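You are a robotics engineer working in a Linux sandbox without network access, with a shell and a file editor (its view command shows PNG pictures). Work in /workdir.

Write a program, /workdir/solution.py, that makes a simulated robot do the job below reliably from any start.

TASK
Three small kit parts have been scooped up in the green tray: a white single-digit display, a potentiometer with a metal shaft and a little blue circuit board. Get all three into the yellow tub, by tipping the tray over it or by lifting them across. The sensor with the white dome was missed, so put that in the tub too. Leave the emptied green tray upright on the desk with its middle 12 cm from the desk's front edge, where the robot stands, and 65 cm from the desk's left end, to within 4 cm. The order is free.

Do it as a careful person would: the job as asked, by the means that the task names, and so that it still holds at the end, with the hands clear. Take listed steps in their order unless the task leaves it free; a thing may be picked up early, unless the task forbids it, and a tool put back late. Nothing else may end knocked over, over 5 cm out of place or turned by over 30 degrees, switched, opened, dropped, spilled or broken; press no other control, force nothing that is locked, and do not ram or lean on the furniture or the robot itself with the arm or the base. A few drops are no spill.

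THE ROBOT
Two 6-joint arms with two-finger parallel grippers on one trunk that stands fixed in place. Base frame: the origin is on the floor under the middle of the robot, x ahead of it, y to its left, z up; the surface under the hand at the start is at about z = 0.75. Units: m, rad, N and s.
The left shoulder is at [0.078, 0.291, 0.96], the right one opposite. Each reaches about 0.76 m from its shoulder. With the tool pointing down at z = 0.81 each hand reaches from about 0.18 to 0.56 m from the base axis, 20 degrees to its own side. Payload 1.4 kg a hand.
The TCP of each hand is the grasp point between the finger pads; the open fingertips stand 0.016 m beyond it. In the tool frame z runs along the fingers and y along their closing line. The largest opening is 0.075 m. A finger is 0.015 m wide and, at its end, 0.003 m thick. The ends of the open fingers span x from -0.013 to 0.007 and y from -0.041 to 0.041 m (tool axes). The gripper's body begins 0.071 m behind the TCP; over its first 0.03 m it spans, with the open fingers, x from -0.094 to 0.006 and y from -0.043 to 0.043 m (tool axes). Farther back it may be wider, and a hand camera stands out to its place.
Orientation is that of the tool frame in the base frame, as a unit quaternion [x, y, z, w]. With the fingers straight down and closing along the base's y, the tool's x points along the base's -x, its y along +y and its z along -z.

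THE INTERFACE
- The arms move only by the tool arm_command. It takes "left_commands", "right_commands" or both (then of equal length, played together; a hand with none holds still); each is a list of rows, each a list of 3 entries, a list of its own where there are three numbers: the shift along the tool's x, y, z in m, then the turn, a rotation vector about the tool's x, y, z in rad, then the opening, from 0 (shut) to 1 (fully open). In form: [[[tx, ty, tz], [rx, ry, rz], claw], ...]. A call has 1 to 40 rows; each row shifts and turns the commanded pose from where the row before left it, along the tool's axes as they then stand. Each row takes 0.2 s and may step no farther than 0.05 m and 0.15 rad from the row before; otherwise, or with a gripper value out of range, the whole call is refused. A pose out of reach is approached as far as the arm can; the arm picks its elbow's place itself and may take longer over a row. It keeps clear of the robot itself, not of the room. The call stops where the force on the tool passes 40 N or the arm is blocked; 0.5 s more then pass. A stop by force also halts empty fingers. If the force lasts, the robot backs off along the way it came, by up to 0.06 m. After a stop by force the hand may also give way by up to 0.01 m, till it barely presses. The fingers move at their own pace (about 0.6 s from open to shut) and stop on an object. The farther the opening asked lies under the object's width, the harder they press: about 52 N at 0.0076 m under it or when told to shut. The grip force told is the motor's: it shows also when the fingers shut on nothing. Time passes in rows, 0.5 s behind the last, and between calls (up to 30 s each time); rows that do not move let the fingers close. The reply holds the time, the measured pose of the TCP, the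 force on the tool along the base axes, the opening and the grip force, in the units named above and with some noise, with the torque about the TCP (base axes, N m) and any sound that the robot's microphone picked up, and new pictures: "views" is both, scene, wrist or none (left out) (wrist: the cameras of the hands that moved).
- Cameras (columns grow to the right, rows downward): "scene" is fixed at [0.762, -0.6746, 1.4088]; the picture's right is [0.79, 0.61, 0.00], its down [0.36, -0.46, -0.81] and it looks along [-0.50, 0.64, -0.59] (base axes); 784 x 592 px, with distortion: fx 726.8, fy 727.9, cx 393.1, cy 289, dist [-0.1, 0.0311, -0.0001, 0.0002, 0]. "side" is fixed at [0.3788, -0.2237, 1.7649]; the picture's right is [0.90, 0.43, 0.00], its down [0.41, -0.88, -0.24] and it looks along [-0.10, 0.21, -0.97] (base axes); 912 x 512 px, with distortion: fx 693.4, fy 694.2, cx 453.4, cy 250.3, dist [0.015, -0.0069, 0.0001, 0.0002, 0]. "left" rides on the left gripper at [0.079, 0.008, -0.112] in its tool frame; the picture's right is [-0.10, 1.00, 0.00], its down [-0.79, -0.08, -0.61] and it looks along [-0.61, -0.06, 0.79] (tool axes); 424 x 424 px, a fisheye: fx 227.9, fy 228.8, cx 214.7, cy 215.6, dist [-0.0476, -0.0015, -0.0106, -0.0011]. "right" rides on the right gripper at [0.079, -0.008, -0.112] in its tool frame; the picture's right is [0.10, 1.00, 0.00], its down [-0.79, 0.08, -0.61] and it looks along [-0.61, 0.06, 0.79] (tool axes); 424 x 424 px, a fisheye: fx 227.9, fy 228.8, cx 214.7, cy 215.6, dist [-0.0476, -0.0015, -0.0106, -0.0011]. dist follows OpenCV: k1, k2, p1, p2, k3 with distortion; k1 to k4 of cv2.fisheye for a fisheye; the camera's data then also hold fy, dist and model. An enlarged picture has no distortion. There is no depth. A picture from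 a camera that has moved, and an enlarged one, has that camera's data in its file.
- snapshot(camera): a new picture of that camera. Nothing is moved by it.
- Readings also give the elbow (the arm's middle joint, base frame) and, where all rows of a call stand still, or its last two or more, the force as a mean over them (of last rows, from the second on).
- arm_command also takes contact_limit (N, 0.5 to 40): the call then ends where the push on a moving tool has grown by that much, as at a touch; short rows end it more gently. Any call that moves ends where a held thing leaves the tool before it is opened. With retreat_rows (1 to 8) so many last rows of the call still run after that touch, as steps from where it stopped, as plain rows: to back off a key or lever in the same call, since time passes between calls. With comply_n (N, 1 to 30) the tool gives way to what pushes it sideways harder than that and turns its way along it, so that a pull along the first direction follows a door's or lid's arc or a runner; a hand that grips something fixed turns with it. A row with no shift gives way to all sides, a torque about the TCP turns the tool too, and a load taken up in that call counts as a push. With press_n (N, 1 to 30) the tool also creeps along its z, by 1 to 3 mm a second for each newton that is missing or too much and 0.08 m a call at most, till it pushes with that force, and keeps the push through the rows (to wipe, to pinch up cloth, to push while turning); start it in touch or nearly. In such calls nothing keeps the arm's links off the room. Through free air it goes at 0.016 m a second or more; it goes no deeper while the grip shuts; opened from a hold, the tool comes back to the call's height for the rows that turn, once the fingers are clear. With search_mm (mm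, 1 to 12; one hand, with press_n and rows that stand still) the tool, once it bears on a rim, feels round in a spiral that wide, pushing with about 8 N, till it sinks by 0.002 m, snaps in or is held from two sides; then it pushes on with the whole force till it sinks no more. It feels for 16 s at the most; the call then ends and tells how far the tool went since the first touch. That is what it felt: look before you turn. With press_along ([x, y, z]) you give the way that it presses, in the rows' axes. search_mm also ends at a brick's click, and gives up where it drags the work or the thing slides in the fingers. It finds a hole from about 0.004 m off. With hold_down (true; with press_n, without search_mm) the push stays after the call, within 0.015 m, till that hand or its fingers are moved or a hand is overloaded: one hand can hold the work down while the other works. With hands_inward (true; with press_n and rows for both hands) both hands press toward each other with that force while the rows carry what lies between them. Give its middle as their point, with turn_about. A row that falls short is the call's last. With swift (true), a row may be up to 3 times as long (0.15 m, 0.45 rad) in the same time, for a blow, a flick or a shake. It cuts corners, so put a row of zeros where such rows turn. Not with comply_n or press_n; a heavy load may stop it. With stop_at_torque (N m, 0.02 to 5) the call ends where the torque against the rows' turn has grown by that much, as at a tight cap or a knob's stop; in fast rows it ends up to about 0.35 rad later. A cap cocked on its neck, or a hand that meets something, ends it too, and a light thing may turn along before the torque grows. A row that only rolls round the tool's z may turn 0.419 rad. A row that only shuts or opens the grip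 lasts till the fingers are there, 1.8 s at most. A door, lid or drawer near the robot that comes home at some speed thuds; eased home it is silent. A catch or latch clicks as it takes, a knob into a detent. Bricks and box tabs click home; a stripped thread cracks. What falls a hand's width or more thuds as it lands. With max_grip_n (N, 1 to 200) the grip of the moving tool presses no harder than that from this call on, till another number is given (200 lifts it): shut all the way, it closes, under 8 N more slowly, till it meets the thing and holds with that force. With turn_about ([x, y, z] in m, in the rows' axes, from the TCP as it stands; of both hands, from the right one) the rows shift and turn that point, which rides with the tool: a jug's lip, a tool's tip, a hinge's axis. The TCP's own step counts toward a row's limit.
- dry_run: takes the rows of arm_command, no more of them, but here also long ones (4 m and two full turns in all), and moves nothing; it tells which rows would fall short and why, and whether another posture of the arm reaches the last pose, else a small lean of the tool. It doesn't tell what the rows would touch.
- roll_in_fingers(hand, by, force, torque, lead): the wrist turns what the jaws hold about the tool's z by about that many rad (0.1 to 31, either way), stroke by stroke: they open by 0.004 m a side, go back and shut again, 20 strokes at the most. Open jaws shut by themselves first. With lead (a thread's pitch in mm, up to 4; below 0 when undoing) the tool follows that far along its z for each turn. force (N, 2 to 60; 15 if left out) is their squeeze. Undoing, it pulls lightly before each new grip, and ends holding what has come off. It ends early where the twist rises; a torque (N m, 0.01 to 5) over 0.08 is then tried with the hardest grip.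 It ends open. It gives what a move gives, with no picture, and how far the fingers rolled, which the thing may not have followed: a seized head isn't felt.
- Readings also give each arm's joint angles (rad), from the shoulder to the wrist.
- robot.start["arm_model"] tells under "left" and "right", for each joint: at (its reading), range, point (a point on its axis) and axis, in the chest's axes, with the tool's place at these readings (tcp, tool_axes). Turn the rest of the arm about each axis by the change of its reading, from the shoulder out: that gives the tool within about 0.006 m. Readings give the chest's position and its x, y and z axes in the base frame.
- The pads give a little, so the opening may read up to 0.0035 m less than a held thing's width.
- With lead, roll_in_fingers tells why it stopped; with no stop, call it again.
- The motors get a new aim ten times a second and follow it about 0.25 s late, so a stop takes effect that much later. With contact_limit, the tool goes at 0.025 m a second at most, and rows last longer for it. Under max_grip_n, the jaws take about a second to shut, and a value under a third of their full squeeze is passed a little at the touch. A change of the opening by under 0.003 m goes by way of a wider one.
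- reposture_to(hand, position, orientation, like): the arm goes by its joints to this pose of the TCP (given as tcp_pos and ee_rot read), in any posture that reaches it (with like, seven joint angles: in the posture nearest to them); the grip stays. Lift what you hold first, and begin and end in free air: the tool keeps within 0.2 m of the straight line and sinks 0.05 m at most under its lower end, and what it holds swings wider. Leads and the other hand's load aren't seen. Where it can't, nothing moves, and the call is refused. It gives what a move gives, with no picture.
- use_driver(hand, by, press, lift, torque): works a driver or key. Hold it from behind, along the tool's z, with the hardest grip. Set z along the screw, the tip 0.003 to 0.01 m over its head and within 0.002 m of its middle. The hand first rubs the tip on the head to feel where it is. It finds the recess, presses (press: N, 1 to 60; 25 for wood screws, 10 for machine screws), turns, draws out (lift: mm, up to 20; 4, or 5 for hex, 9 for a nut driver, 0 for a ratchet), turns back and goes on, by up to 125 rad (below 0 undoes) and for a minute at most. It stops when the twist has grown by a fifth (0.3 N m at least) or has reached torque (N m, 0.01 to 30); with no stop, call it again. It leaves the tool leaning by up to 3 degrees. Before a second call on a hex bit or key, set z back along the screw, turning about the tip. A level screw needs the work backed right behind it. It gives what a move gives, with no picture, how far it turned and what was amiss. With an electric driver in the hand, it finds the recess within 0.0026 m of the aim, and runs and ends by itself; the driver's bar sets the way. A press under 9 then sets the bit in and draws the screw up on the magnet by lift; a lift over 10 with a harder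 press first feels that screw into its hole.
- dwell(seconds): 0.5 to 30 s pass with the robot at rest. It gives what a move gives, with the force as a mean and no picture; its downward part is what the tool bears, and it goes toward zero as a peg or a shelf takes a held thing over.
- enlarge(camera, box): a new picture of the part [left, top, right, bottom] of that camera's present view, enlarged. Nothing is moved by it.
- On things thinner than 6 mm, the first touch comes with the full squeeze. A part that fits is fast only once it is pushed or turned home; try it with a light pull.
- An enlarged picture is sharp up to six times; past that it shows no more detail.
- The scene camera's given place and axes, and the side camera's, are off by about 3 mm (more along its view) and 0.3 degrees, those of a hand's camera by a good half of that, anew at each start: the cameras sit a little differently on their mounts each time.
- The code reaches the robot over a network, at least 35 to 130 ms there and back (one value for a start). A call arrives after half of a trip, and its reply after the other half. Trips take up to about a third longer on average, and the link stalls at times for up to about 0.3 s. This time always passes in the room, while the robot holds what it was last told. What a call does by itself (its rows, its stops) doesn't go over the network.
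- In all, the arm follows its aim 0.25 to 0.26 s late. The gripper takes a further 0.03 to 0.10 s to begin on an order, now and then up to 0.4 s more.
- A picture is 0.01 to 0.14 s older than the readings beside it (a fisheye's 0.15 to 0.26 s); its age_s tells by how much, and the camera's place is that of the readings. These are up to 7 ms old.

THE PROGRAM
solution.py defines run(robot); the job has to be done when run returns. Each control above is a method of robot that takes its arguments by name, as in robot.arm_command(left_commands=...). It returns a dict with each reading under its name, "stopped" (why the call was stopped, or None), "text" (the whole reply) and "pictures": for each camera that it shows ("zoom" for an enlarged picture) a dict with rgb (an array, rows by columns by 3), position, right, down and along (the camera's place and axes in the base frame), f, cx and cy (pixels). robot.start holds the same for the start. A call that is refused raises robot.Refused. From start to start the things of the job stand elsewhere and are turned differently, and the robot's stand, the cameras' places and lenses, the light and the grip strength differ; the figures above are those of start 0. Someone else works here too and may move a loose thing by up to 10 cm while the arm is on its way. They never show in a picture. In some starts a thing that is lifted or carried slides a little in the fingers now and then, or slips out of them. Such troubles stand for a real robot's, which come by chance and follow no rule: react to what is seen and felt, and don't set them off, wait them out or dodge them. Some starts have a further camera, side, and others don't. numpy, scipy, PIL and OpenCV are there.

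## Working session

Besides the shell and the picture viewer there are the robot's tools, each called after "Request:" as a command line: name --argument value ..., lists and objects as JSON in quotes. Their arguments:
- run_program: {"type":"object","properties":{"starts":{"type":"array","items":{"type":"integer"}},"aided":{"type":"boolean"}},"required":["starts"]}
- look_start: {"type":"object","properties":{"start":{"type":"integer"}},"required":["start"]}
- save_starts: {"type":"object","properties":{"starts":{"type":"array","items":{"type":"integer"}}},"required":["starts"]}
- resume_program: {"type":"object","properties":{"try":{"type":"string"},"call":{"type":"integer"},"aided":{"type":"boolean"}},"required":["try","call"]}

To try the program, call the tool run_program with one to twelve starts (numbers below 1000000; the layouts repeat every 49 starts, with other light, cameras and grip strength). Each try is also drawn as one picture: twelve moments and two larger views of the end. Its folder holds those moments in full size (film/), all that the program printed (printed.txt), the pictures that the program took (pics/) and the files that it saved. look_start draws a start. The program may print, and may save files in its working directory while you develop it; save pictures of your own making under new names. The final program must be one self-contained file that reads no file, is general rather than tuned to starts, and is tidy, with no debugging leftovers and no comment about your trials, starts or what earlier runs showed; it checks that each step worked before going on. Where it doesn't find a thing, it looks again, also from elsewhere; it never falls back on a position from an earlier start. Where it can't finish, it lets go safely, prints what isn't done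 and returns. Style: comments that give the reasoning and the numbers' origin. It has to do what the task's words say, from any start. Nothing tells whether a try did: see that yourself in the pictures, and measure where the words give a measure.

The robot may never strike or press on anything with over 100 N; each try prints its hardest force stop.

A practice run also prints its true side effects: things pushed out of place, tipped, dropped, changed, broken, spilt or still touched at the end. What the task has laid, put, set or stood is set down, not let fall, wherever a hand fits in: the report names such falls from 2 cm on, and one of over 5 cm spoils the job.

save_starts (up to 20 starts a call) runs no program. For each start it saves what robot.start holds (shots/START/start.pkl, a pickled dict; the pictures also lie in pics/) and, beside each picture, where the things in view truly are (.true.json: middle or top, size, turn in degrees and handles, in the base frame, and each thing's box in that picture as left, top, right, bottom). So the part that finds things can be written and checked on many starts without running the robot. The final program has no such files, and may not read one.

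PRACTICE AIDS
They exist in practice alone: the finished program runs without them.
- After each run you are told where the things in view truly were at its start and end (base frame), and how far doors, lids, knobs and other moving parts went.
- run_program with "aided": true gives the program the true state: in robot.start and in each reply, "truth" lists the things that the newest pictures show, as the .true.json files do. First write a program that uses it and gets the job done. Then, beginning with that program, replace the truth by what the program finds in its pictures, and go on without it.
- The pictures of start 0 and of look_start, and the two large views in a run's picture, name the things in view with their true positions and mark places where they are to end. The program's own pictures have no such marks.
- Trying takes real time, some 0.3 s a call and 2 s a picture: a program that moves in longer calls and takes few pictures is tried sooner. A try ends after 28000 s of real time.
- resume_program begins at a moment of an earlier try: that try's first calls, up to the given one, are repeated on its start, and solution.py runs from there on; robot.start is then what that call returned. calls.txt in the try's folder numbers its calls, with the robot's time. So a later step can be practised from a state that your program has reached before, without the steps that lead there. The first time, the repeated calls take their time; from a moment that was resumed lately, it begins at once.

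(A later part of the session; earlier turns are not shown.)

```bash
cd /workdir; cat src/head.txt src/c_sensor.py src/d_plan.py
```

```text
"""Move the kit parts and the motion sensor into the yellow tub, and set the green tray in
its place on the desk.

The tray is carried to its place first, by one wall, and the parts are then lifted across one
at a time. Everything is found in pictures: roughly from the fixed cameras, then closely
from the hand that is to take it. Since the arms' readings are some degrees off, each close
look at a thing of known shape also corrects a model of that arm's error. Every step ends
with a check; after a trouble the hands are cleared, the desk is looked over again and the
first step that is still needed is tried anew. Units are m, rad and N, in the base frame.
"""

from a_geom import *


# ---------------------------------------------------------------- the sensor

def rectangle(half_x, half_y, z, step=0.003):
    """Points round a level rectangle, and their outward normals."""
    points, normals = [], []
    for sign in (1, -1):
        for x in np.arange(step / 2, half_x, step):
            points += [(x, sign * half_y, z), (-x, sign * half_y, z)]
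            normals += [(0, sign, 0)] * 2
        for y in np.arange(step / 2, half_y, step):
            points += [(sign * half_x, y, z), (sign * half_x, -y, z)]
            normals += [(sign, 0, 0)] * 2
    return np.array(points), np.array(normals, float)


def past(eye, points, half, z):
    """Whether the lines of sight to points pass outside a level rectangle at height z."""
    rays = points - eye
    return (abs(points + rays * (z - points[..., 2:]) / rays[..., 2:])[..., :2] > half).any(-1)


class Sensor:
    """The sensor on its feet: a green board that carries a white plinth and the dome.
    Its pose is the middle of the board's top, then its yaw. Sizes are from pictures."""

    BOARD, BORDER = (0.012, 0.016), 0.0004
    PLINTH, PLINTH_TOP = 0.0114, 0.0034
    DOME, DOME_MIDDLE = 0.0112, 0.0027
    FEET, FOOT, STANCE = 0.0101, 0.002, (0.009, 0.0125)
    STANDING = DESK + 0.002 + FEET
    TURNS = degrees(0, 165, 15)

    def __init__(self, pose, likeness):
        self.middle, self.yaw, self.likeness = pose[:3], pose[3], likeness

    @property
    def core(self):
        return self.middle + self.DOME_MIDDLE * UP

    @property
    def floor(self):
        return self.middle[2] - self.FEET

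    @staticmethod
    def whiteness(view):
        return view.colours.grey * np.clip((view.colours.light - 40) / 30, 0, 1)

    @classmethod
    def score_turns(cls, view, places, reach, yaws):
        """For each place the best score, and the yaw that gives it."""
        scores = np.array([np.concatenate([
            cls.score(view, np.c_[some, np.full(len(some), yaw)], reach)
            for some in np.array_split(places, len(places) // 1000 + 1)]) for yaw in yaws])
        return scores.max(0), yaws[scores.argmax(0)]

    @classmethod
    def past_top(cls, eye, points):
        """Whether neither dome nor plinth hides points from an eye, all in its own axes."""
        offsets, rays = points - cls.DOME_MIDDLE * UP, unit(points - eye)
        nearest = offsets - rays * np.maximum(dot(offsets, rays), 0)[..., None]
        return ((np.linalg.norm(nearest, axis=-1) > cls.DOME - 2e-4)
                & past(eye, points, cls.PLINTH - 1e-5, cls.PLINTH_TOP))

    @classmethod
    def edges(cls, eye):
        """The edges of board, plinth, dome and feet as eyes see them, in the sensor's own axes.
        Each is (points, the way across toward the darker side, how long each piece looks)."""
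        dome = cls.DOME_MIDDLE * UP
        sight = unit(dome - eye)
        level = unit(np.cross(sight, UP))

        def rim(half_x, half_y, z):
            points, normals = rectangle(half_x, half_y, z)
            along = np.cross(np.cross(normals, UP), unit(points - eye))
            across = unit(along * np.sign(dot(along, normals))[..., None])
            return points + 0 * eye, across, cls.past_top(eye, points) * np.linalg.norm(along, axis=-1)

        angles = degrees(-10, 190, 12.5)[:, None]
        radial = np.cos(angles) * level + np.sin(angles) * np.cross(level, sight)
        skyline = dome + cls.DOME * radial
        x, y, z, side = grid([-1, 1], [-1, 1], [-0.004, -0.0065, -0.009], [-1, 1])
        outward = side[:, None] * level
        feet = np.c_[np.c_[x, y] * cls.STANCE, z] + cls.FOOT * outward
        return [rim(*cls.BOARD, 0.0), rim(cls.PLINTH, cls.PLINTH, cls.PLINTH_TOP),
                (skyline, radial, past(eye, skyline, cls.PLINTH, cls.PLINTH_TOP) & (skyline[..., 2] > cls.PLINTH_TOP)),
                (feet, -outward, past(eye, feet, cls.BOARD, 0.0) & past(eye, feet, cls.BOARD, -0.0016))]

    @classmethod
    def score(cls, view, poses, reach, coloured=True):
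        """How well the picture fits each pose, from 0 to 1: outlines that differ from what
        lies `reach` beside them, and if `coloured`, green at the board's ends and a white dome."""
        middles, axes = poses[:, None, :3], rot(poses[:, 3:] * UP)
        eye = (view.position - middles) @ axes

        def seen(image, points):
            return view.sample(image, middles + points @ np.swapaxes(axes, 1, 2))

        def mean(values, weights):
            return (values * weights).sum(1) / (weights.sum(1) + 1)

        edges = cls.edges(eye)
        board, plinth, dome, feet = (np.tanh(2.5 * (seen(view.colours.shade, points - reach * across)
                                                    - seen(view.colours.shade, points + reach * across)))
                                     for points, across, _ in edges)
        # The plinth's sides and what lies behind the dome may be brighter or darker.
        outlined = mean(np.hstack([board, abs(plinth), abs(dome), feet]), np.hstack([edge[2] for edge in edges]))
        if not coloured:
            return outlined
        ends = np.stack(grid([-0.009, -0.006, -0.003, 0.003, 0.006, 0.009], [-0.0137, 0.0137], [0]), -1)
        green = mean(seen(np.clip(-view.colours.red / 0.3, 0, 1), ends), cls.past_top(eye, ends))
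        radial = edges[2][1]
        face = cls.DOME_MIDDLE * UP + np.hstack([0.004 * radial[:, ::4], 0.008 * radial[:, 2:-2:2]])
        return seen(cls.whiteness(view), face).mean(1) * (0.6 * outlined + 0.4 * green)

    def sharpened(self, view):
        """The sensor with its edges fitted to a fraction of a pixel, or None. Its distance
        shows only in its size: 0.1 mm on each side makes 1.5 mm."""
        axes, sight = rot(self.yaw * UP), unit(self.middle - view.position)
        edges = self.edges((view.position - self.middle)[None, None] @ axes)
        points, across, lengths = (np.concatenate([piece[0] for piece in field]) for field in zip(*edges))
        kinds = np.repeat(np.arange(4), [edge[2].size for edge in edges])
        points[kinds == 0, :2] *= 1 - self.BORDER / 2 / np.array(self.BOARD)
        shown = lengths > 0
        normals = across[shown] @ axes.T
        outline = Outline(view, self.middle, points[shown] @ axes.T, normals, np.cross(normals, sight),
                          [0.03, 0.03, 0.1, 0.02, 0.02, 0.02])
        # In red light the green is dark, so the board's white border is a bright line.
        light = ndimage.gaussian_filter(np.sqrt(np.float32(view.rgb[..., 0])), 0.7)
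        best_share, best = 0.35, None
        for farther in (0.0, 0.006, -0.006, 0.012):
            outline.motion = np.r_[0, 0, 0, farther * sight]
            for reach in (0.0012, 0.0008, 0.0005, 0.0003):
                at = partial(outline.profiles, light, reach)
                step, line = at(-0.00012) - at(0.00012), at(0.0) - (at(-0.00035) + at(0.00035)) / 2
                misses = outline.snap(np.choose(kinds[shown, None], [line, step, abs(step), step]), reach, 0.25)
            share = np.average(misses < 0.0001, weights=lengths[shown])
            if share > best_share:
                best_share, best = share, Sensor(np.r_[self.middle + outline.motion[3:],
                                                       self.yaw + outline.motion[2]], share)
        return best

    def tracked(self, view):
        """The sensor within a few millimetres of this place, or None. Between the fingers it
        lies in their shade, so only its outline counts."""
        sight = unit(self.middle - view.position)
        level = unit(np.cross(sight, UP))
        spread, pose = np.c_[[level, np.cross(level, sight)], [0, 0]], np.r_[self.middle, self.yaw]
        for reach, scale in ((0.0007, 0.002), (0.00035, 0.0004)):
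            pose, likeness = climb(lambda poses: self.score(view, poses, reach, False), pose, scale * spread, 3)
        return Sensor(pose, likeness).sharpened(view)

    @property
    def cloud(self):
        """Points on the board, the feet, the plinth and the dome."""
        turn, rise = grid(degrees(0, 337.5, 22.5), np.radians([10, 25, 45, 70]))
        dome = self.DOME * (heading(turn) * np.cos(rise)[:, None] + UP * np.sin(rise)[:, None])
        points = np.vstack([rectangle(*self.BOARD, 0.0)[0],
                            rectangle(0.010, 0.013, -0.006, 0.006)[0],
                            rectangle(0.010, 0.013, -self.FEET, 0.012)[0],
                            rectangle(self.PLINTH, self.PLINTH, self.PLINTH_TOP)[0],
                            dome + self.DOME_MIDDLE * UP])
        return self.middle + points @ rot(self.yaw * UP).T


def fit_sensor(view, near, radius, yaw=None):
    """The sensor's best pose within `radius` of a place, from an enlarged picture. If its
    yaw is given, that and its distance are kept, and only its direction is measured."""
    sight = unit(near - view.position)
    level = unit(np.cross(sight, UP))
    directions = np.array([level, np.cross(level, sight), sight])
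    steps = np.arange(-radius, radius + 1e-6, 0.002)
    places = near + np.stack(grid(steps, steps, [0.0]), -1) @ directions
    places = places[view.sample(Sensor.whiteness(view), places + 0.008 * UP) > 0.3]
    if not len(places):
        return Sensor(np.r_[near, 0], 0.0)
    free = yaw is None
    scores, yaws = Sensor.score_turns(view, places, 0.0015, Sensor.TURNS if free else np.array([yaw]))
    spread = np.diag([0.0, 0.0, 0.0, 0.1 * free])
    spread[:3, :3] = [[0.001], [0.001], [0.006 * free]] * directions
    fits = []
    for start in np.argsort(-scores)[:3]:
        pose = np.r_[places[start], yaws[start]]
        for reach, scale in ((0.0007, 1.0), (0.00035, 0.4)):
            pose, likeness = climb(lambda poses: Sensor.score(view, poses, reach), pose, scale * spread, 4)
        fits.append(Sensor(pose, likeness))
    return max(fits, key=lambda fit: fit.likeness)


def sensor_candidates(view, count):
    """Places in a whole picture that may hold the sensor, the likeliest first."""
    points = WORKSPACE.at(Sensor.STANDING)
    white = view.sample(Sensor.whiteness(view), points + 0.008 * UP)
    # The dome is white all over, and what lies round it is not.
    spots = (cv2.blur(white, (3, 3)) > 0.6) & (cv2.blur(white, (15, 15)) < 0.8)
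    scores = np.zeros_like(white)
    if spots.any():
        scores[spots] = Sensor.score_turns(view, points[spots], 0.002, Sensor.TURNS)[0]
    return [np.r_[place, Sensor.STANDING] for _, place in WORKSPACE.peaks(scores, 0.025, count)]
from b_arm import *
from c_desk import *
from c_sensor import *


# ---------------------------------------------------------------- keeping clear

PAD = np.array([-0.002, 0.0, 0.009])


def hand_shape(side):
    """Points on a shut hand in tool axes, each with the share of the half opening by which
    it moves along y and the room that it should have."""
    points = []
    for z in np.r_[0.0145:-0.026:-0.004, -0.030:-0.061:-0.0075]:
        edge, thickness = np.interp(z, STATIONS, SLANTED_EDGE), np.interp(z, STATIONS, THICKNESS)
        for x in np.linspace(edge, 0.006, int((0.006 - edge) / 0.009) + 2):
            points += [(x, finger * y, z, finger) for finger in (1, -1) for y in (0, thickness)]
    # Nothing else may stand between the fingers either.
    points += [(x, 0, 0.0145, share) for x in (-0.005, 0.005) for share in np.linspace(-0.75, 0.75, 7)]
    x, y, z = grid(np.linspace(-0.094, 0.006, 8), np.linspace(-0.043, 0.043, 6), [-0.065, -0.1])
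    points += list(zip(x, y, z, 0 * x))
    # The camera is a cube of 20 mm on a rod, 8 mm to the hand's own side.
    points += [(x, 0, -0.117, 0) for x in np.arange(0.02, 0.08, 0.01)]
    cube = np.stack(grid(*[[-0.01, 0.0, 0.01]] * 3), -1) @ rot([0, np.radians(37.6), 0])
    points += [(*point, 0) for point in cube + [0.085, 0.008 * side, -0.121]]
    points = np.array(points)
    # A wrong angle counts for more the farther a point is from the fingertips.
    room = np.interp(np.linalg.norm(points[:, :3] - PAD, axis=1), [0.0, 0.06], [0.004, 0.007])
    return points[:, :3], points[:, 3], room


HANDS = {'left': hand_shape(1), 'right': hand_shape(-1)}


def tips_below(axes, opening):
    """How far the lowest corner of the fingertips lies under the TCP."""
    up = axes[..., 2, :]
    return (0.006 * abs(up[..., 0]) + (opening / 2 + 0.003) * abs(up[..., 1])
            - 0.0145 * up[..., 2])


def crowding(arm, obstacles, places, axes, openings, load=None):
    """For each pose, how much room (m) the hand and its load lack."""
    shape, shares, room = HANDS[arm.side]
    shape = np.tile(shape, (len(places), 1, 1))
    shape[..., 1] += np.multiply.outer(np.broadcast_to(openings, len(places)) / 2, shares)
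    if load is not None:
        shape = np.concatenate([shape, np.tile(load, (len(places), 1, 1))], 1)
        room = np.r_[room, np.full(len(load), 0.006)]
    points, as_read = (at[:, None] + shape @ np.swapaxes(turned, 1, 2) for at, turned in (
        (places, axes), arm.chain.forward(arm.solve(places, axes))))
    # Going by its own readings, the robot will not bring a hand within 10 to 14 mm of itself.
    gap = np.minimum(robot_distance(as_read) - 0.008, points[..., 2] - DESK + 0.002)
    low = points[..., 2] < DESK + TUB.height + 0.015
    for obstacle in obstacles:
        gap[low] = np.minimum(gap[low], obstacle.distance(points[low]))
    lack = np.maximum(room - gap, 0)
    # The sum tells a wall that cuts through the hand from one that only grazes it.
    return lack.max(1) + 0.03 * lack.sum(1)


def cheapest(costs, usable, extra):
    """The usable candidate with the least sum of its cost and a dearer `extra` cost,
    as (index, sum). Candidates that cannot win any more are not worked out."""
    order = np.flatnonzero(usable)[np.argsort(costs[usable])]
    best, least = None, np.inf
    for first in range(0, min(len(order), 6000), 150):
        batch = order[first:first + 150]
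        if costs[batch[0]] >= least:
            break
        totals = costs[batch] + extra(batch)
        if totals.min() < least:
            best, least = batch[totals.argmin()], totals.min()
    return best, least


def travel(arm, obstacles, place, axes, load=None, speed=0.18, lifts=(0, 0.03, 0.06, 0.1, 0.16)):
    """Go to a pose by the lowest way that has room."""
    start = arm.poses(arm.joints)
    best, least = None, np.inf
    for lift in lifts:
        height = min(start[0][2], place[2]) + lift
        stops = [arm.joints]
        stops += [arm.solve(np.r_[at[:2], height], turned)
                  for at, turned in (start, (place, axes)) if at[2] < height]
        stops.append(arm.solve(place, axes))
        path = np.vstack([arm.way(first, last) for first, last in zip(stops, stops[1:])])
        lack = crowding(arm, obstacles, *arm.poses(path), max(arm.width, arm.opening), load)
        excess = lack.max() - max(lack[0], lack[-1])
        if excess < least:
            best, least = path, excess
        if excess < 0.0005:
            break
    if least > 0.012:
        raise Trouble(f'the {arm.side} hand has no clear way')
    arm.follow(best, speed)
    if np.linalg.norm(arm.pose[0] - arm.poses(best[-1])[0]) > 0.03:
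        raise Trouble(f'the {arm.side} hand did not get where it was sent')
    arm.anchor()


# ---------------------------------------------------------------- choosing poses

# Costs have no unit: 1 is a slight drawback, such as a millimetre of missing room.
Plan = namedtuple('Plan', 'cost place axes opening')
NO_PLAN = Plan(np.inf, None, None, None)
# The fingers run in to a grasp over the first length, and wait the second above its start.
RUN_IN, HOVER = 0.018, 0.028
# A load is lifted this far: 2 cm clear of the tub, the highest thing near.
CARRY = TUB.height + 0.02


def shunned(axes, shun):
    """The cost of trying again along closing lines that have failed."""
    return sum(3 * (abs(axes[..., 1] @ failed) > np.cos(np.radians(12))) for failed in shun)


def plan_look(arm, obstacles, point, distance):
    """A pose from which the camera looks steeply down on a point, past the fingers."""
    yaw, tilt, aside, ahead = grid(degrees(-90, 90, 10), degrees(-21, 72, 3),
                                   [0.04, 0.02, 0.0, -0.02], distance + np.array([0, 0.03, 0.07]))
    axes = tool_axes(arm.bearing(point) + yaw, tilt)
    target = np.stack([aside, 0 * aside, ahead], -1)
    places = point - dot(axes, target[:, None])
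    sight = dot(axes, (target - arm.eye.position)[:, None])
    slant = np.arccos(-sight[:, 2] / np.linalg.norm(sight, axis=1))
    around = point + 0.04 * heading(degrees(0, 345, 15))
    hidden = 1 - past_beam((point - sight)[:, None], around).mean(1)
    costs = (10 * abs(slant - 0.2) + 8 * abs(yaw) + abs(tilt) + 50 * (0.04 - aside)
             + 20 * (ahead - distance) + 50 * hidden)
    usable = arm.reaches(places, axes) & (places[:, 2] > DESK + 0.075)
    best, cost = cheapest(costs, usable, lambda k: 1000 * crowding(
        arm, obstacles, places[k] - 0.015 * UP, axes[k], arm.FULL_OPENING))
    return NO_PLAN if best is None else Plan(cost, places[best], axes[best], arm.FULL_OPENING)


def plan_lookout(arm, front, points):
    """A high pose over the desk's front edge from which the camera sees two points."""
    bearing, span, height, turn, tilt = grid(degrees(-30, 80, 10), np.linspace(0.2, 0.55, 8),
                                             np.linspace(1.05, 1.2, 4), degrees(-45, 45, 15),
                                             degrees(-20, 20, 10))
    axes = tool_axes(front.inward + turn, tilt)
    places = arm.chain.base * [1, 1, 0] + span[:, None] * heading(bearing) + height[:, None] * UP
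    sights = (points - places[:, None]) @ axes - arm.eye.position
    ahead, aside, down = np.moveaxis(sights * [-1, 1, 1], -1, 0)
    behind_fingers = (ahead > 0.45 * down) & (abs(aside) < 0.4 * down)
    near_border = np.maximum(np.arccos(unit(sights) @ arm.eye.axes[2]) - 0.8, 0)
    # High up and as far from one point as from the other, a wrong place matters least.
    costs = (10 * abs(np.diff(np.log(dot(sights, sights)))[:, 0]) - 10 * height + abs(tilt) + abs(turn)
             + 10 * abs((places - front.point) @ heading(front.inward) - 0.15)
             + (5 * behind_fingers + 30 * near_border).sum(1))
    best = np.where(arm.spare(places, axes) > 0.2, costs, np.inf).argmin()
    # Shut, the fingers hide the least.
    return Plan(costs[best], places[best], axes[best], 0.004)


def best_plan(arm, obstacles, propose, axes, steps, load=None):
    """The cheapest plan that `propose` makes of a row of numbers. Each third of the grid
    with these `axes` gives its best row, which is then improved by about the given steps."""
    def lack(plans, k=slice(None)):
        return 1000 * crowding(arm, obstacles, plans.place[k], plans.axes[k], plans.opening[k], load)

    def score(rows):
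        plans = propose(*rows.T)
        return -plans.cost - lack(plans)

    starts = []
    for rows in np.array_split(np.stack(grid(*axes), -1), 3):
        plans = propose(*rows.T)
        index, cost = cheapest(plans.cost, np.isfinite(plans.cost), partial(lack, plans))
        if index is not None:
            starts.append((cost, rows[index]))
    best = NO_PLAN
    for cost, row in sorted(starts, key=lambda start: start[0]):
        # Climbing seldom takes more than two thirds off a cost.
        if cost < 3 * best.cost - 3:
            row, value = climb(score, row, np.diag(steps), rounds=8, count=200)
            if -value < best.cost:
                best = Plan(-value, *(field[0] for field in propose(*row[:, None])[1:]))
    return best


def plan_grasp(arm, obstacles, thing, shun=(), like=None):
    """A pinch across a small thing: if possible not along a closing line in `shun`, and
    with the tool's axes much `like` the given ones."""
    middle = thing.core
    narrowest = np.ptp(thing.cloud @ heading(degrees(0, 178, 2)).T, axis=0).min()

    def propose(yaw, tilt, roll, ahead, play, clear):
        # The play on either side and the tips' height cover the errors of sight and of aim.
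        play, clear = np.clip(play, 0.004, 0.007), np.clip(clear, 0.0, 0.002)
        axes = tool_axes(arm.bearing(middle) + yaw, tilt, roll)
        closing = axes[..., 1]
        low, high = (edge((thing.cloud - middle) @ closing.T, 0) for edge in (np.min, np.max))
        openings = np.minimum(high - low + 2 * play, arm.FULL_OPENING)
        forward = unit(np.cross(closing, UP))
        upward = np.cross(forward, closing)
        places = middle + closing * (low + high)[:, None] / 2 + forward * ahead[:, None] - axes @ PAD
        sunk = thing.floor + clear + tips_below(axes, openings) - places[:, 2]
        places += upward * (sunk / upward[:, 2])[:, None]
        slope = np.degrees(abs(np.arcsin(closing[:, 2])))
        askew = np.degrees(abs(wrap(np.arctan2(closing[:, 1], closing[:, 0]) - thing.yaw, np.pi / 2)))
        # Pads that do not reach some way past the thing's middle squeeze it away; under their
        # straight edge it is drawn nearer instead, so that edge needs 3 mm less.
        x, _, z = np.einsum('ni,nij->jn', middle - places, axes)
        cover = np.min([STATIONS[-1] - z, 0.009 - x, 0.75 * (x - np.interp(z, STATIONS, SLANTED_EDGE))], 0)
        # Pads hold best on flat sides and with a level closing line; the less they reach past
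        # a thing, the less they can meet; at 15 degrees of lean their wedge stands upright.
        costs = (250 * (high - low - narrowest) + 0.12 * askew + 0.2 * slope
                 + 1e6 * np.maximum(0.0055 - cover, 0) ** 2 + 1000 * (0.009 - play - clear)
                 + 150 * abs(ahead + 0.008) + 3 * abs(tilt - np.radians(15)) + 0.7 * abs(yaw)
                 + shunned(axes, shun))
        if like is not None:
            costs += 15 * np.linalg.norm(axes - like, axis=(1, 2))
        # The farthest things can only be had with the elbow at its limit.
        spare = arm.spare(places, axes)
        costs += np.where(spare > 0.025, 8 * np.maximum(0.25 - spare, 0), np.inf)
        return Plan(costs, places, axes, openings)

    return best_plan(arm, obstacles, propose,
                     (degrees(-105, 105, 7.5), degrees(0, 63, 3), degrees(-40, 40, 10),
                      [-0.007, -0.002, 0.003], [0.006], [0.002]), [0.06, 0.04, 0.06, 0.002, 0.001, 0.001])


def plan_release(arm, obstacles, tub, load, opening, taken=(), shun=()):
    """A pose that holds the load (points in tool axes) just over the tub's floor, away
    from the spots that are `taken` and, if possible, from the closing lines in `shun`."""
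    # Where things lie already, the load stays a little higher, so as not to press on them.
    least_gap = 0.012 if taken else 0.007

    def propose(yaw, tilt, lean, along, across, gap):
        gap, facing = np.clip(gap, least_gap, 0.03), arm.bearing(tub.middle) + yaw
        axes = rot(lean[:, None] * heading(facing)) @ tool_axes(facing, tilt)
        spots = tub.middle + heading(facing) * along[:, None] + heading(facing + np.pi / 2) * across[:, None]
        places = spots - axes @ load.mean(0)
        below = np.maximum(-(axes[:, 2] @ load.T).min(1), tips_below(axes, opening))
        places[:, 2] = DESK + WALL + gap + below
        # From 2 cm on, a thing is dropped rather than set down.
        costs = (3 * abs(tilt - np.radians(15)) + 0.7 * abs(yaw) + 5 * abs(lean) + 200 * (gap - least_gap)
                 + 800 * np.maximum(gap - 0.016, 0) + shunned(axes, shun))
        for spot in taken or [tub.middle]:
            costs += 100 * np.maximum(0.025 - np.linalg.norm(spots - spot, axis=1), 0)
        usable = arm.reaches(places, axes) & arm.reaches(places + CARRY * UP, axes)
        # The fingers are made wider than they are, to keep them well off the walls.
        return Plan(np.where(usable, costs, np.inf), places, axes, np.full(len(yaw), opening + 0.004))

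    plan = best_plan(arm, [*obstacles, Hollow(tub)], propose,
                     (degrees(-105, 105, 10), degrees(-10, 50, 10), degrees(-15, 15, 15),
                      [-0.016, -0.008, 0.0, 0.01], [-0.008, 0.0, 0.008], [0.014]),
                     [0.1, 0.08, 0.08, 0.004, 0.004, 0.003], load)
    return plan._replace(opening=opening)


def plan_shift(arm, obstacles, contents, tray, goal):
    """Where to pinch a wall of the tray and where to set it down, as two plans."""
    opening = 0.020
    wall, slide, flip, tilt, turn, goal_x, goal_y = grid(
        np.arange(4), [-0.025, 0.0, 0.025], [0, np.pi], degrees(0, 54, 3), degrees(-30, 30, 15),
        [-0.012, 0.0, 0.012], [-0.012, 0.0, 0.012])
    normal = tray.yaw + wall * np.pi / 2
    yaw = normal + np.pi / 2 + flip
    grips = (heading(normal) * (tray.half[wall % 2] - WALL / 2)[:, None]
             + heading(normal + np.pi / 2) * slide[:, None])
    axes, end_axes = tool_axes(yaw, tilt), tool_axes(yaw + turn, tilt)
    places = tray.middle + grips - axes @ PAD
    # The tips go 15 mm down the 22 mm of the wall's inside.
    places[:, 2] = tray.middle[2] - 0.015 + tips_below(axes, opening)
    goals = np.stack([goal[0] + goal_x, goal[1] + goal_y, 0 * turn + tray.middle[2]], -1)
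    ends = goals + dot(rot(turn[:, None] * UP), (places - tray.middle)[:, None])
    costs = (3 * abs(tilt - np.radians(15)) + 4 * abs(turn) + 60 * abs(slide) + (wall % 2 == 0)
             + 300 * np.hypot(goal_x, goal_y) + 0.7 * abs(wrap(yaw - arm.bearing(tray.middle))))
    usable = np.all([arm.reaches(at + lift * UP, turned) for lift in (0, RUN_IN + HOVER)
                     for at, turned in ((places, axes), (ends, end_axes))], 0)
    rim = tray.rim()[0] - tray.middle

    def lack(k):
        outline = goals[k, None] + rim @ np.swapaxes(rot(turn[k, None] * UP), 1, 2) - 0.015 * UP
        gap = np.min([obstacle.distance(outline).min(1) for obstacle in obstacles], 0)
        return (1000 * crowding(arm, obstacles + contents, places[k], axes[k], opening)
                + 1000 * crowding(arm, obstacles, ends[k], end_axes[k], opening)
                + 300 * np.maximum(0.02 - gap, 0))

    best, cost = cheapest(costs, usable, lack)
    if best is None:
        return NO_PLAN, NO_PLAN
    return (Plan(cost, places[best], axes[best], opening),
            Plan(cost, ends[best], end_axes[best], opening))
```

```bash
cd /workdir; cat src/b_arm.py
```

```text
from a_geom import *


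# ---------------------------------------------------------------- arms

# A finger's outline, measured from pictures of it: along the tool's z, where its slanted
# edge lies in x and how thick it is. Its straight edge runs along x = 0.006.
STATIONS = [-0.060, -0.050, -0.035, 0.0, 0.0145]
SLANTED_EDGE = [-0.095, -0.090, -0.055, -0.018, -0.006]
THICKNESS = [0.025, 0.021, 0.017, 0.006, 0.003]


class Trouble(Exception):
    """A step did not work; the job looks again and tries anew."""


class Chain:
    """One arm's kinematics in closed form, from the model that the robot gives.

    The joints are a swivel, three parallel ones (shoulder, elbow, wrist pitch), the
    wrist's yaw and the tool's roll; the third of the seven readings never changes.
    """

    JOINTS = [0, 1, 3, 4, 5, 6]
    # Near a straight elbow the arm cannot be steered finely, and the force reckoned from
    # the motors is unsound and can stop it in free air. This much bend costs 7 mm of reach.
    LEAST_BEND = 0.33

    def __init__(self, model, chest):
        self.at = np.array(model['at'])[self.JOINTS]
        self.low, self.high = np.array(model['range'])[self.JOINTS].T
        self.points = np.array(model['point'])[self.JOINTS] + chest
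        self.axes = np.array(model['axis'])[self.JOINTS]
        self.axes /= np.linalg.norm(self.axes, axis=1, keepdims=True)
        self.tcp = np.array(model['tcp']) + chest
        self.tool = Rotation.from_matrix(np.transpose(model['tool_axes'])).as_matrix()
        self.base, self.shoulder, elbow, pitch, yaw, roll = self.points
        along = self.tool[:, 2]
        wrist = roll + along * dot(yaw - roll, along)
        self.wrist_to_tcp = (self.tcp - wrist) @ self.tool
        self.upper, self.fore, self.neck = np.linalg.norm(
            [elbow - self.shoulder, pitch - elbow, wrist - pitch], axis=1)
        self.zero = self._angles(self.tcp, self.tool)
        side = np.cross(UP, heading(self.zero[0]))
        natural = [UP, side, side, side, np.cross(wrist - pitch, side), along]
        self.signs = np.sign(dot(self.axes, np.array(natural)))
        self.low[2] = self.at[2] - self.zero[2] + self.LEAST_BEND

    def _angles(self, place, axes, least_bend=0.0):
        wrist = place - axes @ self.wrist_to_tcp - self.base
        swivel = np.arctan2(wrist[..., 1], wrist[..., 0])
        outward, along = heading(swivel), axes[..., 2]
        side = np.cross(UP, outward)
        pitch = np.arctan2(dot(along, outward), along[..., 2]) % (2 * np.pi)
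        neck = outward * np.sin(pitch)[..., None] + UP * np.cos(pitch)[..., None]
        joint, shoulder = wrist - self.neck * neck, self.shoulder - self.base
        out = dot(joint, outward) - np.hypot(*shoulder[:2])
        up = joint[..., 2] - shoulder[2]
        squares, product = self.upper ** 2 + self.fore ** 2, 2 * self.upper * self.fore
        out = np.minimum(out, np.sqrt(abs(squares + product * np.cos(least_bend) - up ** 2)))
        bend = np.arccos(np.clip((out ** 2 + up ** 2 - squares) / product, -1, 1))
        lean = np.arctan2(out, up) - np.arctan2(self.fore * np.sin(bend),
                                                self.upper + self.fore * np.cos(bend))
        across = np.cross(side, neck)
        yaw = np.arcsin(np.clip(dot(along, side), -1, 1))
        roll = np.arctan2(dot(np.cross(across, axes[..., 0]), along), dot(across, axes[..., 0]))
        return np.stack([swivel, lean, bend, pitch - lean - bend, yaw, roll], -1)

    def inverse(self, place, axes, error):
        """Readings for tool poses, if the joints truly stand `error` beyond them. A pose
        that is too far away keeps its height and is drawn in toward the shoulder."""
        angles = self._angles(place, axes, self.LEAST_BEND + 0.02 + error[2])
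        middle = (self.low + self.high) / 2
        return middle + wrap(self.at + self.signs * (angles - self.zero) - error - middle)

    def bend(self, joints):
        return np.maximum(joints[..., 2] - self.at[2] + self.zero[2], 0.1)

    def forward(self, joints):
        place, axes = self.tcp, self.tool
        for index in reversed(range(6)):
            turn = rot(np.multiply.outer(joints[..., index] - self.at[index], self.axes[index]))
            place = self.points[index] + dot(turn, (place - self.points[index])[..., None, :])
            axes = turn @ axes
        return place, axes


class Arm:
    """Moves one hand in true coordinates, in spite of friction and of wrong readings."""

    FULL_OPENING = 0.075
    # Friction holds each joint this far (rad) behind its aim, as aims and readings show.
    # The shoulder's grows with its load: by so much for each metre that the arm spans.
    FRICTION, FRICTION_BY_SPAN = np.array([0.003, 0.003, 0.006, 0.005, 0.005, 0.005]), 0.021
    # The readings err by an offset in each joint and a shift of the whole arm. These are
    # the likely sizes, which make up the 2 to 6 degrees that a hand is said to be off.
    LIKELY_ERROR = np.r_[np.radians([1.2, 1.2, 1.2, 3.5, 3.5, 4.0]), 0.010, 0.010, 0.010]
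    # A fingertip's outline as its camera sees it: tool axes, y from the face of the pad.
    TIP_OUTLINE = np.array([(-19.1, 0, -1.4), (-5.6, 0, 14.2), (5.7, 0, 14.1),
                            (5.9, 2.4, 14.6), (4.6, 6.4, -1.4)]) / 1000

    def __init__(self, robot, side):
        self.robot, self.side = robot, side
        self.outward = 1 if side == 'left' else -1
        self.reading = robot.start
        self.chain = Chain(robot.start['arm_model'][side], robot.start['chest position'])
        self.error, self.sightings = np.zeros(9), []
        self.aim = self.joints
        self.sense = np.zeros(6)
        self.opening = self.width
        self.eye = View(robot.start['pictures'][side])
        place, axes = self.read_pose
        self.eye.move(axes.T, -place, place)
        self.eye_error = np.zeros(3)

    @property
    def read_pose(self):
        return (np.array(self.reading[f'{self.side}_tcp_pos']),
                Rotation.from_quat(self.reading[f'{self.side}_ee_rot']).as_matrix())

    @property
    def joints(self):
        return np.array(self.reading[f'{self.side}_joint angles'])[Chain.JOINTS]

    @property
    def width(self):
        return self.reading[f'{self.side}_width']

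    @property
    def pose(self):
        """Where the tool truly is, as far as the error has been learnt."""
        place, axes = self.read_pose
        turn, shift = self._correction(self.joints, self.error)
        return place + shift, turn @ axes

    def bearing(self, point):
        return np.arctan2(point[1] - self.chain.base[1], point[0] - self.chain.base[0])

    def span(self, point):
        return np.linalg.norm((point - self.chain.base)[:2])

    def _correction(self, joints, error):
        (read_place, place), (read_axes, axes) = self.chain.forward(
            np.array([joints, joints + error[:6]]))
        return axes @ read_axes.T, place + error[6:] - read_place

    def learn(self, turn, shift, doubt):
        """Take in that the tool truly lies turned and shifted by this much from `pose`."""
        known_turn, known_shift = self._correction(self.joints, self.error)
        self.sightings.append((self.joints, turn @ known_turn, known_shift + shift, doubt))

        def misfit(error):
            parts = [error / self.LIKELY_ERROR]
            for joints, seen_turn, seen_shift, sigma in self.sightings:
                model_turn, model_shift = self._correction(joints, error)
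                parts.append(np.r_[rotvec(model_turn @ seen_turn.T),
                                   model_shift - seen_shift] / sigma)
            return np.concatenate(parts)

        self.error = least_squares(misfit, self.error, x_scale=self.LIKELY_ERROR, max_nfev=4).x

    def solve(self, place, axes):
        """Joint readings for true poses, as near as the joints' ranges allow."""
        joints = self.chain.inverse(place - self.error[6:], axes, self.error[:6])
        return np.clip(joints, self.chain.low, self.chain.high)

    def spare(self, place, axes):
        """How far (rad) all joints are from their limits at true poses."""
        joints = self.solve(place, axes)
        return np.minimum(joints - self.chain.low, self.chain.high - joints).min(-1)

    def reaches(self, place, axes):
        """Whether poses leave the joints enough to spare for leading and settling them."""
        return self.spare(place, axes) > 0.09

    def poses(self, joints):
        place, axes = self.chain.forward(joints + self.error[:6])
        return place + self.error[6:], axes

    def _send(self, aims, **options):
        """Command these joint angles, one row each."""
        aims = np.clip(aims, self.chain.low - 0.05 * (np.arange(6) == 2), self.chain.high)
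        for first in range(0, len(aims), 40):
            places, axes = self.chain.forward(np.vstack([self.aim, aims[first:first + 40]]))
            rows = [[((places[k + 1] - places[k]) @ axes[k]).tolist(),
                     rotvec(axes[k].T @ axes[k + 1]).tolist(),
                     min(self.opening / self.FULL_OPENING, 1.0)] for k in range(len(places) - 1)]
            self.reading = self.robot.arm_command(**{f'{self.side}_commands': rows}, **options)
            self.aim = aims[first + len(rows) - 1]
            fell_short = any('out of reach' in key for key in self.reading)
            if self.reading['stopped'] or fell_short:
                # The robot has dropped the rest of its aim, so start afresh from the reading.
                self.aim, self.sense = self.joints, np.zeros(6)
                break
        if self.reading['stopped']:
            raise Trouble(f"the {self.side} arm was stopped: {self.reading['stopped']}")

    def follow(self, path, speed=0.18):
        """Go along a path of joint angles, gently at both ends, leading each joint by
        its friction. `speed` is the top speed in m/s; 1 rad of turning counts as 0.3 m."""
        places, axes = self.chain.forward(path)
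        turns = np.linalg.norm(rotvec(np.swapaxes(axes[:-1], 1, 2) @ axes[1:]), axis=1)
        # Almost straight, the elbow turns fast for little way, which reads as a large force.
        elbow = 0.04 * abs(np.diff(np.log(self.chain.bend(path))))
        steps = np.max([np.linalg.norm(np.diff(places, axis=0), axis=1), 0.3 * turns, elbow], 0)
        covered = np.r_[0, np.cumsum(steps + 1e-9)]
        marks = [0.0]
        while marks[-1] < covered[-1]:
            to_end = min(marks[-1], covered[-1] - marks[-1])
            marks.append(marks[-1] + min(0.2 * speed, 0.003 + 0.6 * to_end))
        targets = np.stack([np.interp(marks, covered, column) for column in path.T], -1)
        aims = [self.aim]
        for change, target in zip(np.diff(targets, axis=0), targets[1:]):
            self.sense = np.clip(self.sense + change / 0.002, -1, 1)
            aims += self._steps(aims[-1], target + self.sense * self._friction(target))
        self._send(aims[1:])

    def _friction(self, joints):
        span = self.span(self.chain.forward(joints)[0])
        return self.FRICTION + self.FRICTION_BY_SPAN * span * (np.arange(6) == 1)

    def anchor(self):
        """Rows are relative, so the record of the aim drifts. In free air the readings
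        tell where it must be."""
        self.aim = self.joints + self.sense * self._friction(self.joints)

    def _steps(self, first, last):
        """Rows from one aim to the next, within a row's limits of 0.05 m and 0.15 rad."""
        places, axes = self.chain.forward(np.array([first, last]))
        size = max(np.linalg.norm(places[1] - places[0]) / 0.045,
                   np.linalg.norm(rotvec(axes[0].T @ axes[1])) / 0.135)
        return list(np.linspace(first, last, int(size) + 2)[1:])

    def way(self, first, last):
        """Joint angles from one posture to another. The tool goes evenly in height, span
        and bearing, which keeps it off its own shoulder; where some of that is out of
        reach, the joints go evenly instead."""
        places, axes = self.poses(np.array([first, last]))
        swing = UP * (self.bearing(places[1]) - self.bearing(places[0]))
        near, far = places[0] - self.chain.base, (places[1] - self.chain.base) @ rot(swing)
        turn = rotvec(axes[0].T @ rot(-swing) @ axes[1])
        length = max(np.linalg.norm(places[1] - places[0]), 0.3 * abs(last - first).max())
        shares = np.linspace(0, 1, int(length / 0.006) + 3)[:, None]
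        swings = rot(shares * swing)
        between = (self.chain.base + dot(swings, (near + shares * (far - near))[:, None]),
                   swings @ axes[0] @ rot(shares * turn))
        path = self.solve(*between)
        if self.spare(*between)[1:-1].all() and abs(np.diff(path, axis=0)).max() < 0.25:
            return path
        return first + shares * (last - first)

    def glide(self, place, axes, speed=0.06):
        self.follow(self.way(self.joints, self.solve(place, axes)), speed)

    def _missing(self, place, axes):
        """The turns of the joints that would bring the tool to a pose. A wrong angle counts
        by what it does over the hand's length, 0.2 m."""
        places, turned = self.poses(self.joints + 1e-4 * np.eye(7, 6, -1))
        rates = np.c_[places[1:] - places[0], 0.2 * rotvec(turned[1:] @ turned[0].T)] / 1e-4
        at, now = self.pose
        off = np.r_[place - at, 0.2 * rotvec(axes @ now.T)]
        # Near a straight elbow the joints would have to turn far for the last millimetre,
        # so what gains under 4 cm a radian is left undone.
        reluctance = np.full(6, 0.04)
        for _ in range(2):
            missing = np.linalg.solve(rates @ rates.T + np.diag(reluctance ** 2), rates @ off)
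            # Turning back, the shoulder would jump across its wide band of friction, so
            # the other joints make up for it.
            if missing[1] * self.sense[1] < 0:
                reluctance[1] = 10.0
        return missing / max(1, abs(missing).max() / 0.03)

    def settle(self, place, axes, within=0.0015, tries=3):
        """Work off what friction has left; tells how far off the tool still is."""
        for _ in range(tries):
            if np.linalg.norm(self.pose[0] - place) < within:
                break
            missing = self._missing(place, axes)
            # A joint that must turn back first has to cross its band of friction.
            turning = (abs(missing) > 0.0015) & (missing * self.sense <= 0)
            sense = np.where(turning, 0.7 * np.sign(missing), self.sense)
            step = 0.8 * missing + (sense - self.sense) * self._friction(self.joints)
            self.sense = sense
            self._send([self.aim + step / 2, self.aim + step])
        return np.linalg.norm(self.pose[0] - place)

    def fingers(self, opening, **options):
        """Open or shut; five rows of 0.2 s cover the jaws' delay and their travel."""
        self.opening = opening
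        # A thing that shifts between the closing jaws stops the call, but not the jaws.
        for _ in range(3):
            with suppress(Trouble):
                self._send([self.aim] * 5, **options)
                break
        return self.width

    def camera(self, place, axes):
        """The hand camera's model for a pose of the tool."""
        view = copy(self.eye)
        view.move(axes, place, np.zeros(3))
        return view

    def look(self, point=None, radius=None):
        """A picture from the hand: the whole view, or enlarged round a point."""
        # A picture is up to 0.26 s old, so the arm first rests for longer than that.
        self.reading = self.robot.dwell(seconds=0.5)
        box = None if point is None else self.camera(*self.pose).box_around(point, radius)
        view = take_picture(self.robot, self.side, box)
        turn, shift = self._correction(self.joints, self.error)
        view.move(turn, shift + self.pose[1] @ self.eye_error, self.read_pose[0])
        view.hand = self._shadow(view)
        return view

    def _shadow(self, view):
        """The pixels in which the hand itself shows, with 2 mm to spare."""
        place, axes = self.pose
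        rays = view.rays(np.moveaxis(np.indices(view.size[::-1] // 2)[::-1], 0, -1) * 2) @ axes
        eye = (view.position - place) @ axes
        hand = rays[..., 2] < 0.05
        for z in np.linspace(-0.1, 0.016, 40):
            x, y, _ = np.moveaxis(eye + rays * (z - eye[2]) / np.maximum(rays[..., 2:], 0.05), -1, 0)
            if z < STATIONS[0]:
                hand |= (x < 0.016) & (abs(y) < 0.055)
            else:
                hand |= ((x < 0.008) & (x > np.interp(z, STATIONS, SLANTED_EDGE) - 0.002)
                         & (abs(y) > self.width / 2 - 0.002)
                         & (abs(y) < self.width / 2 + np.interp(z, STATIONS, THICKNESS) + 0.002))
        return cv2.resize(np.float32(hand), view.size)

    def check_eye(self):
        """The camera sits up to 5 mm off its given place on the hand. Where the open
        fingertips show in its picture tells by how much."""
        place, axes = self.pose
        view = self.look(place + 0.012 * axes[:, 2], 0.048)
        view.move(axes.T, -place, place)
        light = ndimage.gaussian_filter(np.log(view.rgb.mean(-1) + 8), 0.5)
        shares = np.linspace(0.04, 0.96, 12)[:, None, None]
        edges = np.diff(self.TIP_OUTLINE, axis=0)
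        points = (self.TIP_OUTLINE[:-1] + shares * edges + [0, self.width / 2, 0]).reshape(-1, 3)
        points, edges = (np.vstack([one, one * [1, -1, 1]])
                         for one in (points, np.tile(edges, (len(shares), 1))))
        normals = np.cross(edges, points - view.position)
        normals /= np.linalg.norm(normals, axis=1, keepdims=True)
        # Along the line of sight a shift shows less, so the steps are longer that way.
        sight = points.mean(0) - view.position
        sight /= np.linalg.norm(sight)
        directions = np.array([np.cross([0, 1, 0], sight), [0, 1, 0], 2 * sight])
        shift = np.zeros(3)
        for step, count in ((0.0008, 7), (0.0002, 4)):
            steps = step * np.arange(-count, count + 1)
            shifts = shift + np.stack(grid(steps, steps, steps[2:-2]), -1) @ directions
            inside, outside = (view.sample(light, points - shifts[:, None] + side * normals)
                               for side in (-0.0005, 0.0005))
            contrast = np.tanh(2 * abs(inside - outside)).mean(1)
            shift = shifts[contrast.argmax()]
        if contrast.max() > 0.45:
            self.eye_error = self.eye_error + shift
            self.eye.position = view.position + shift
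        return contrast.max() > 0.45
```

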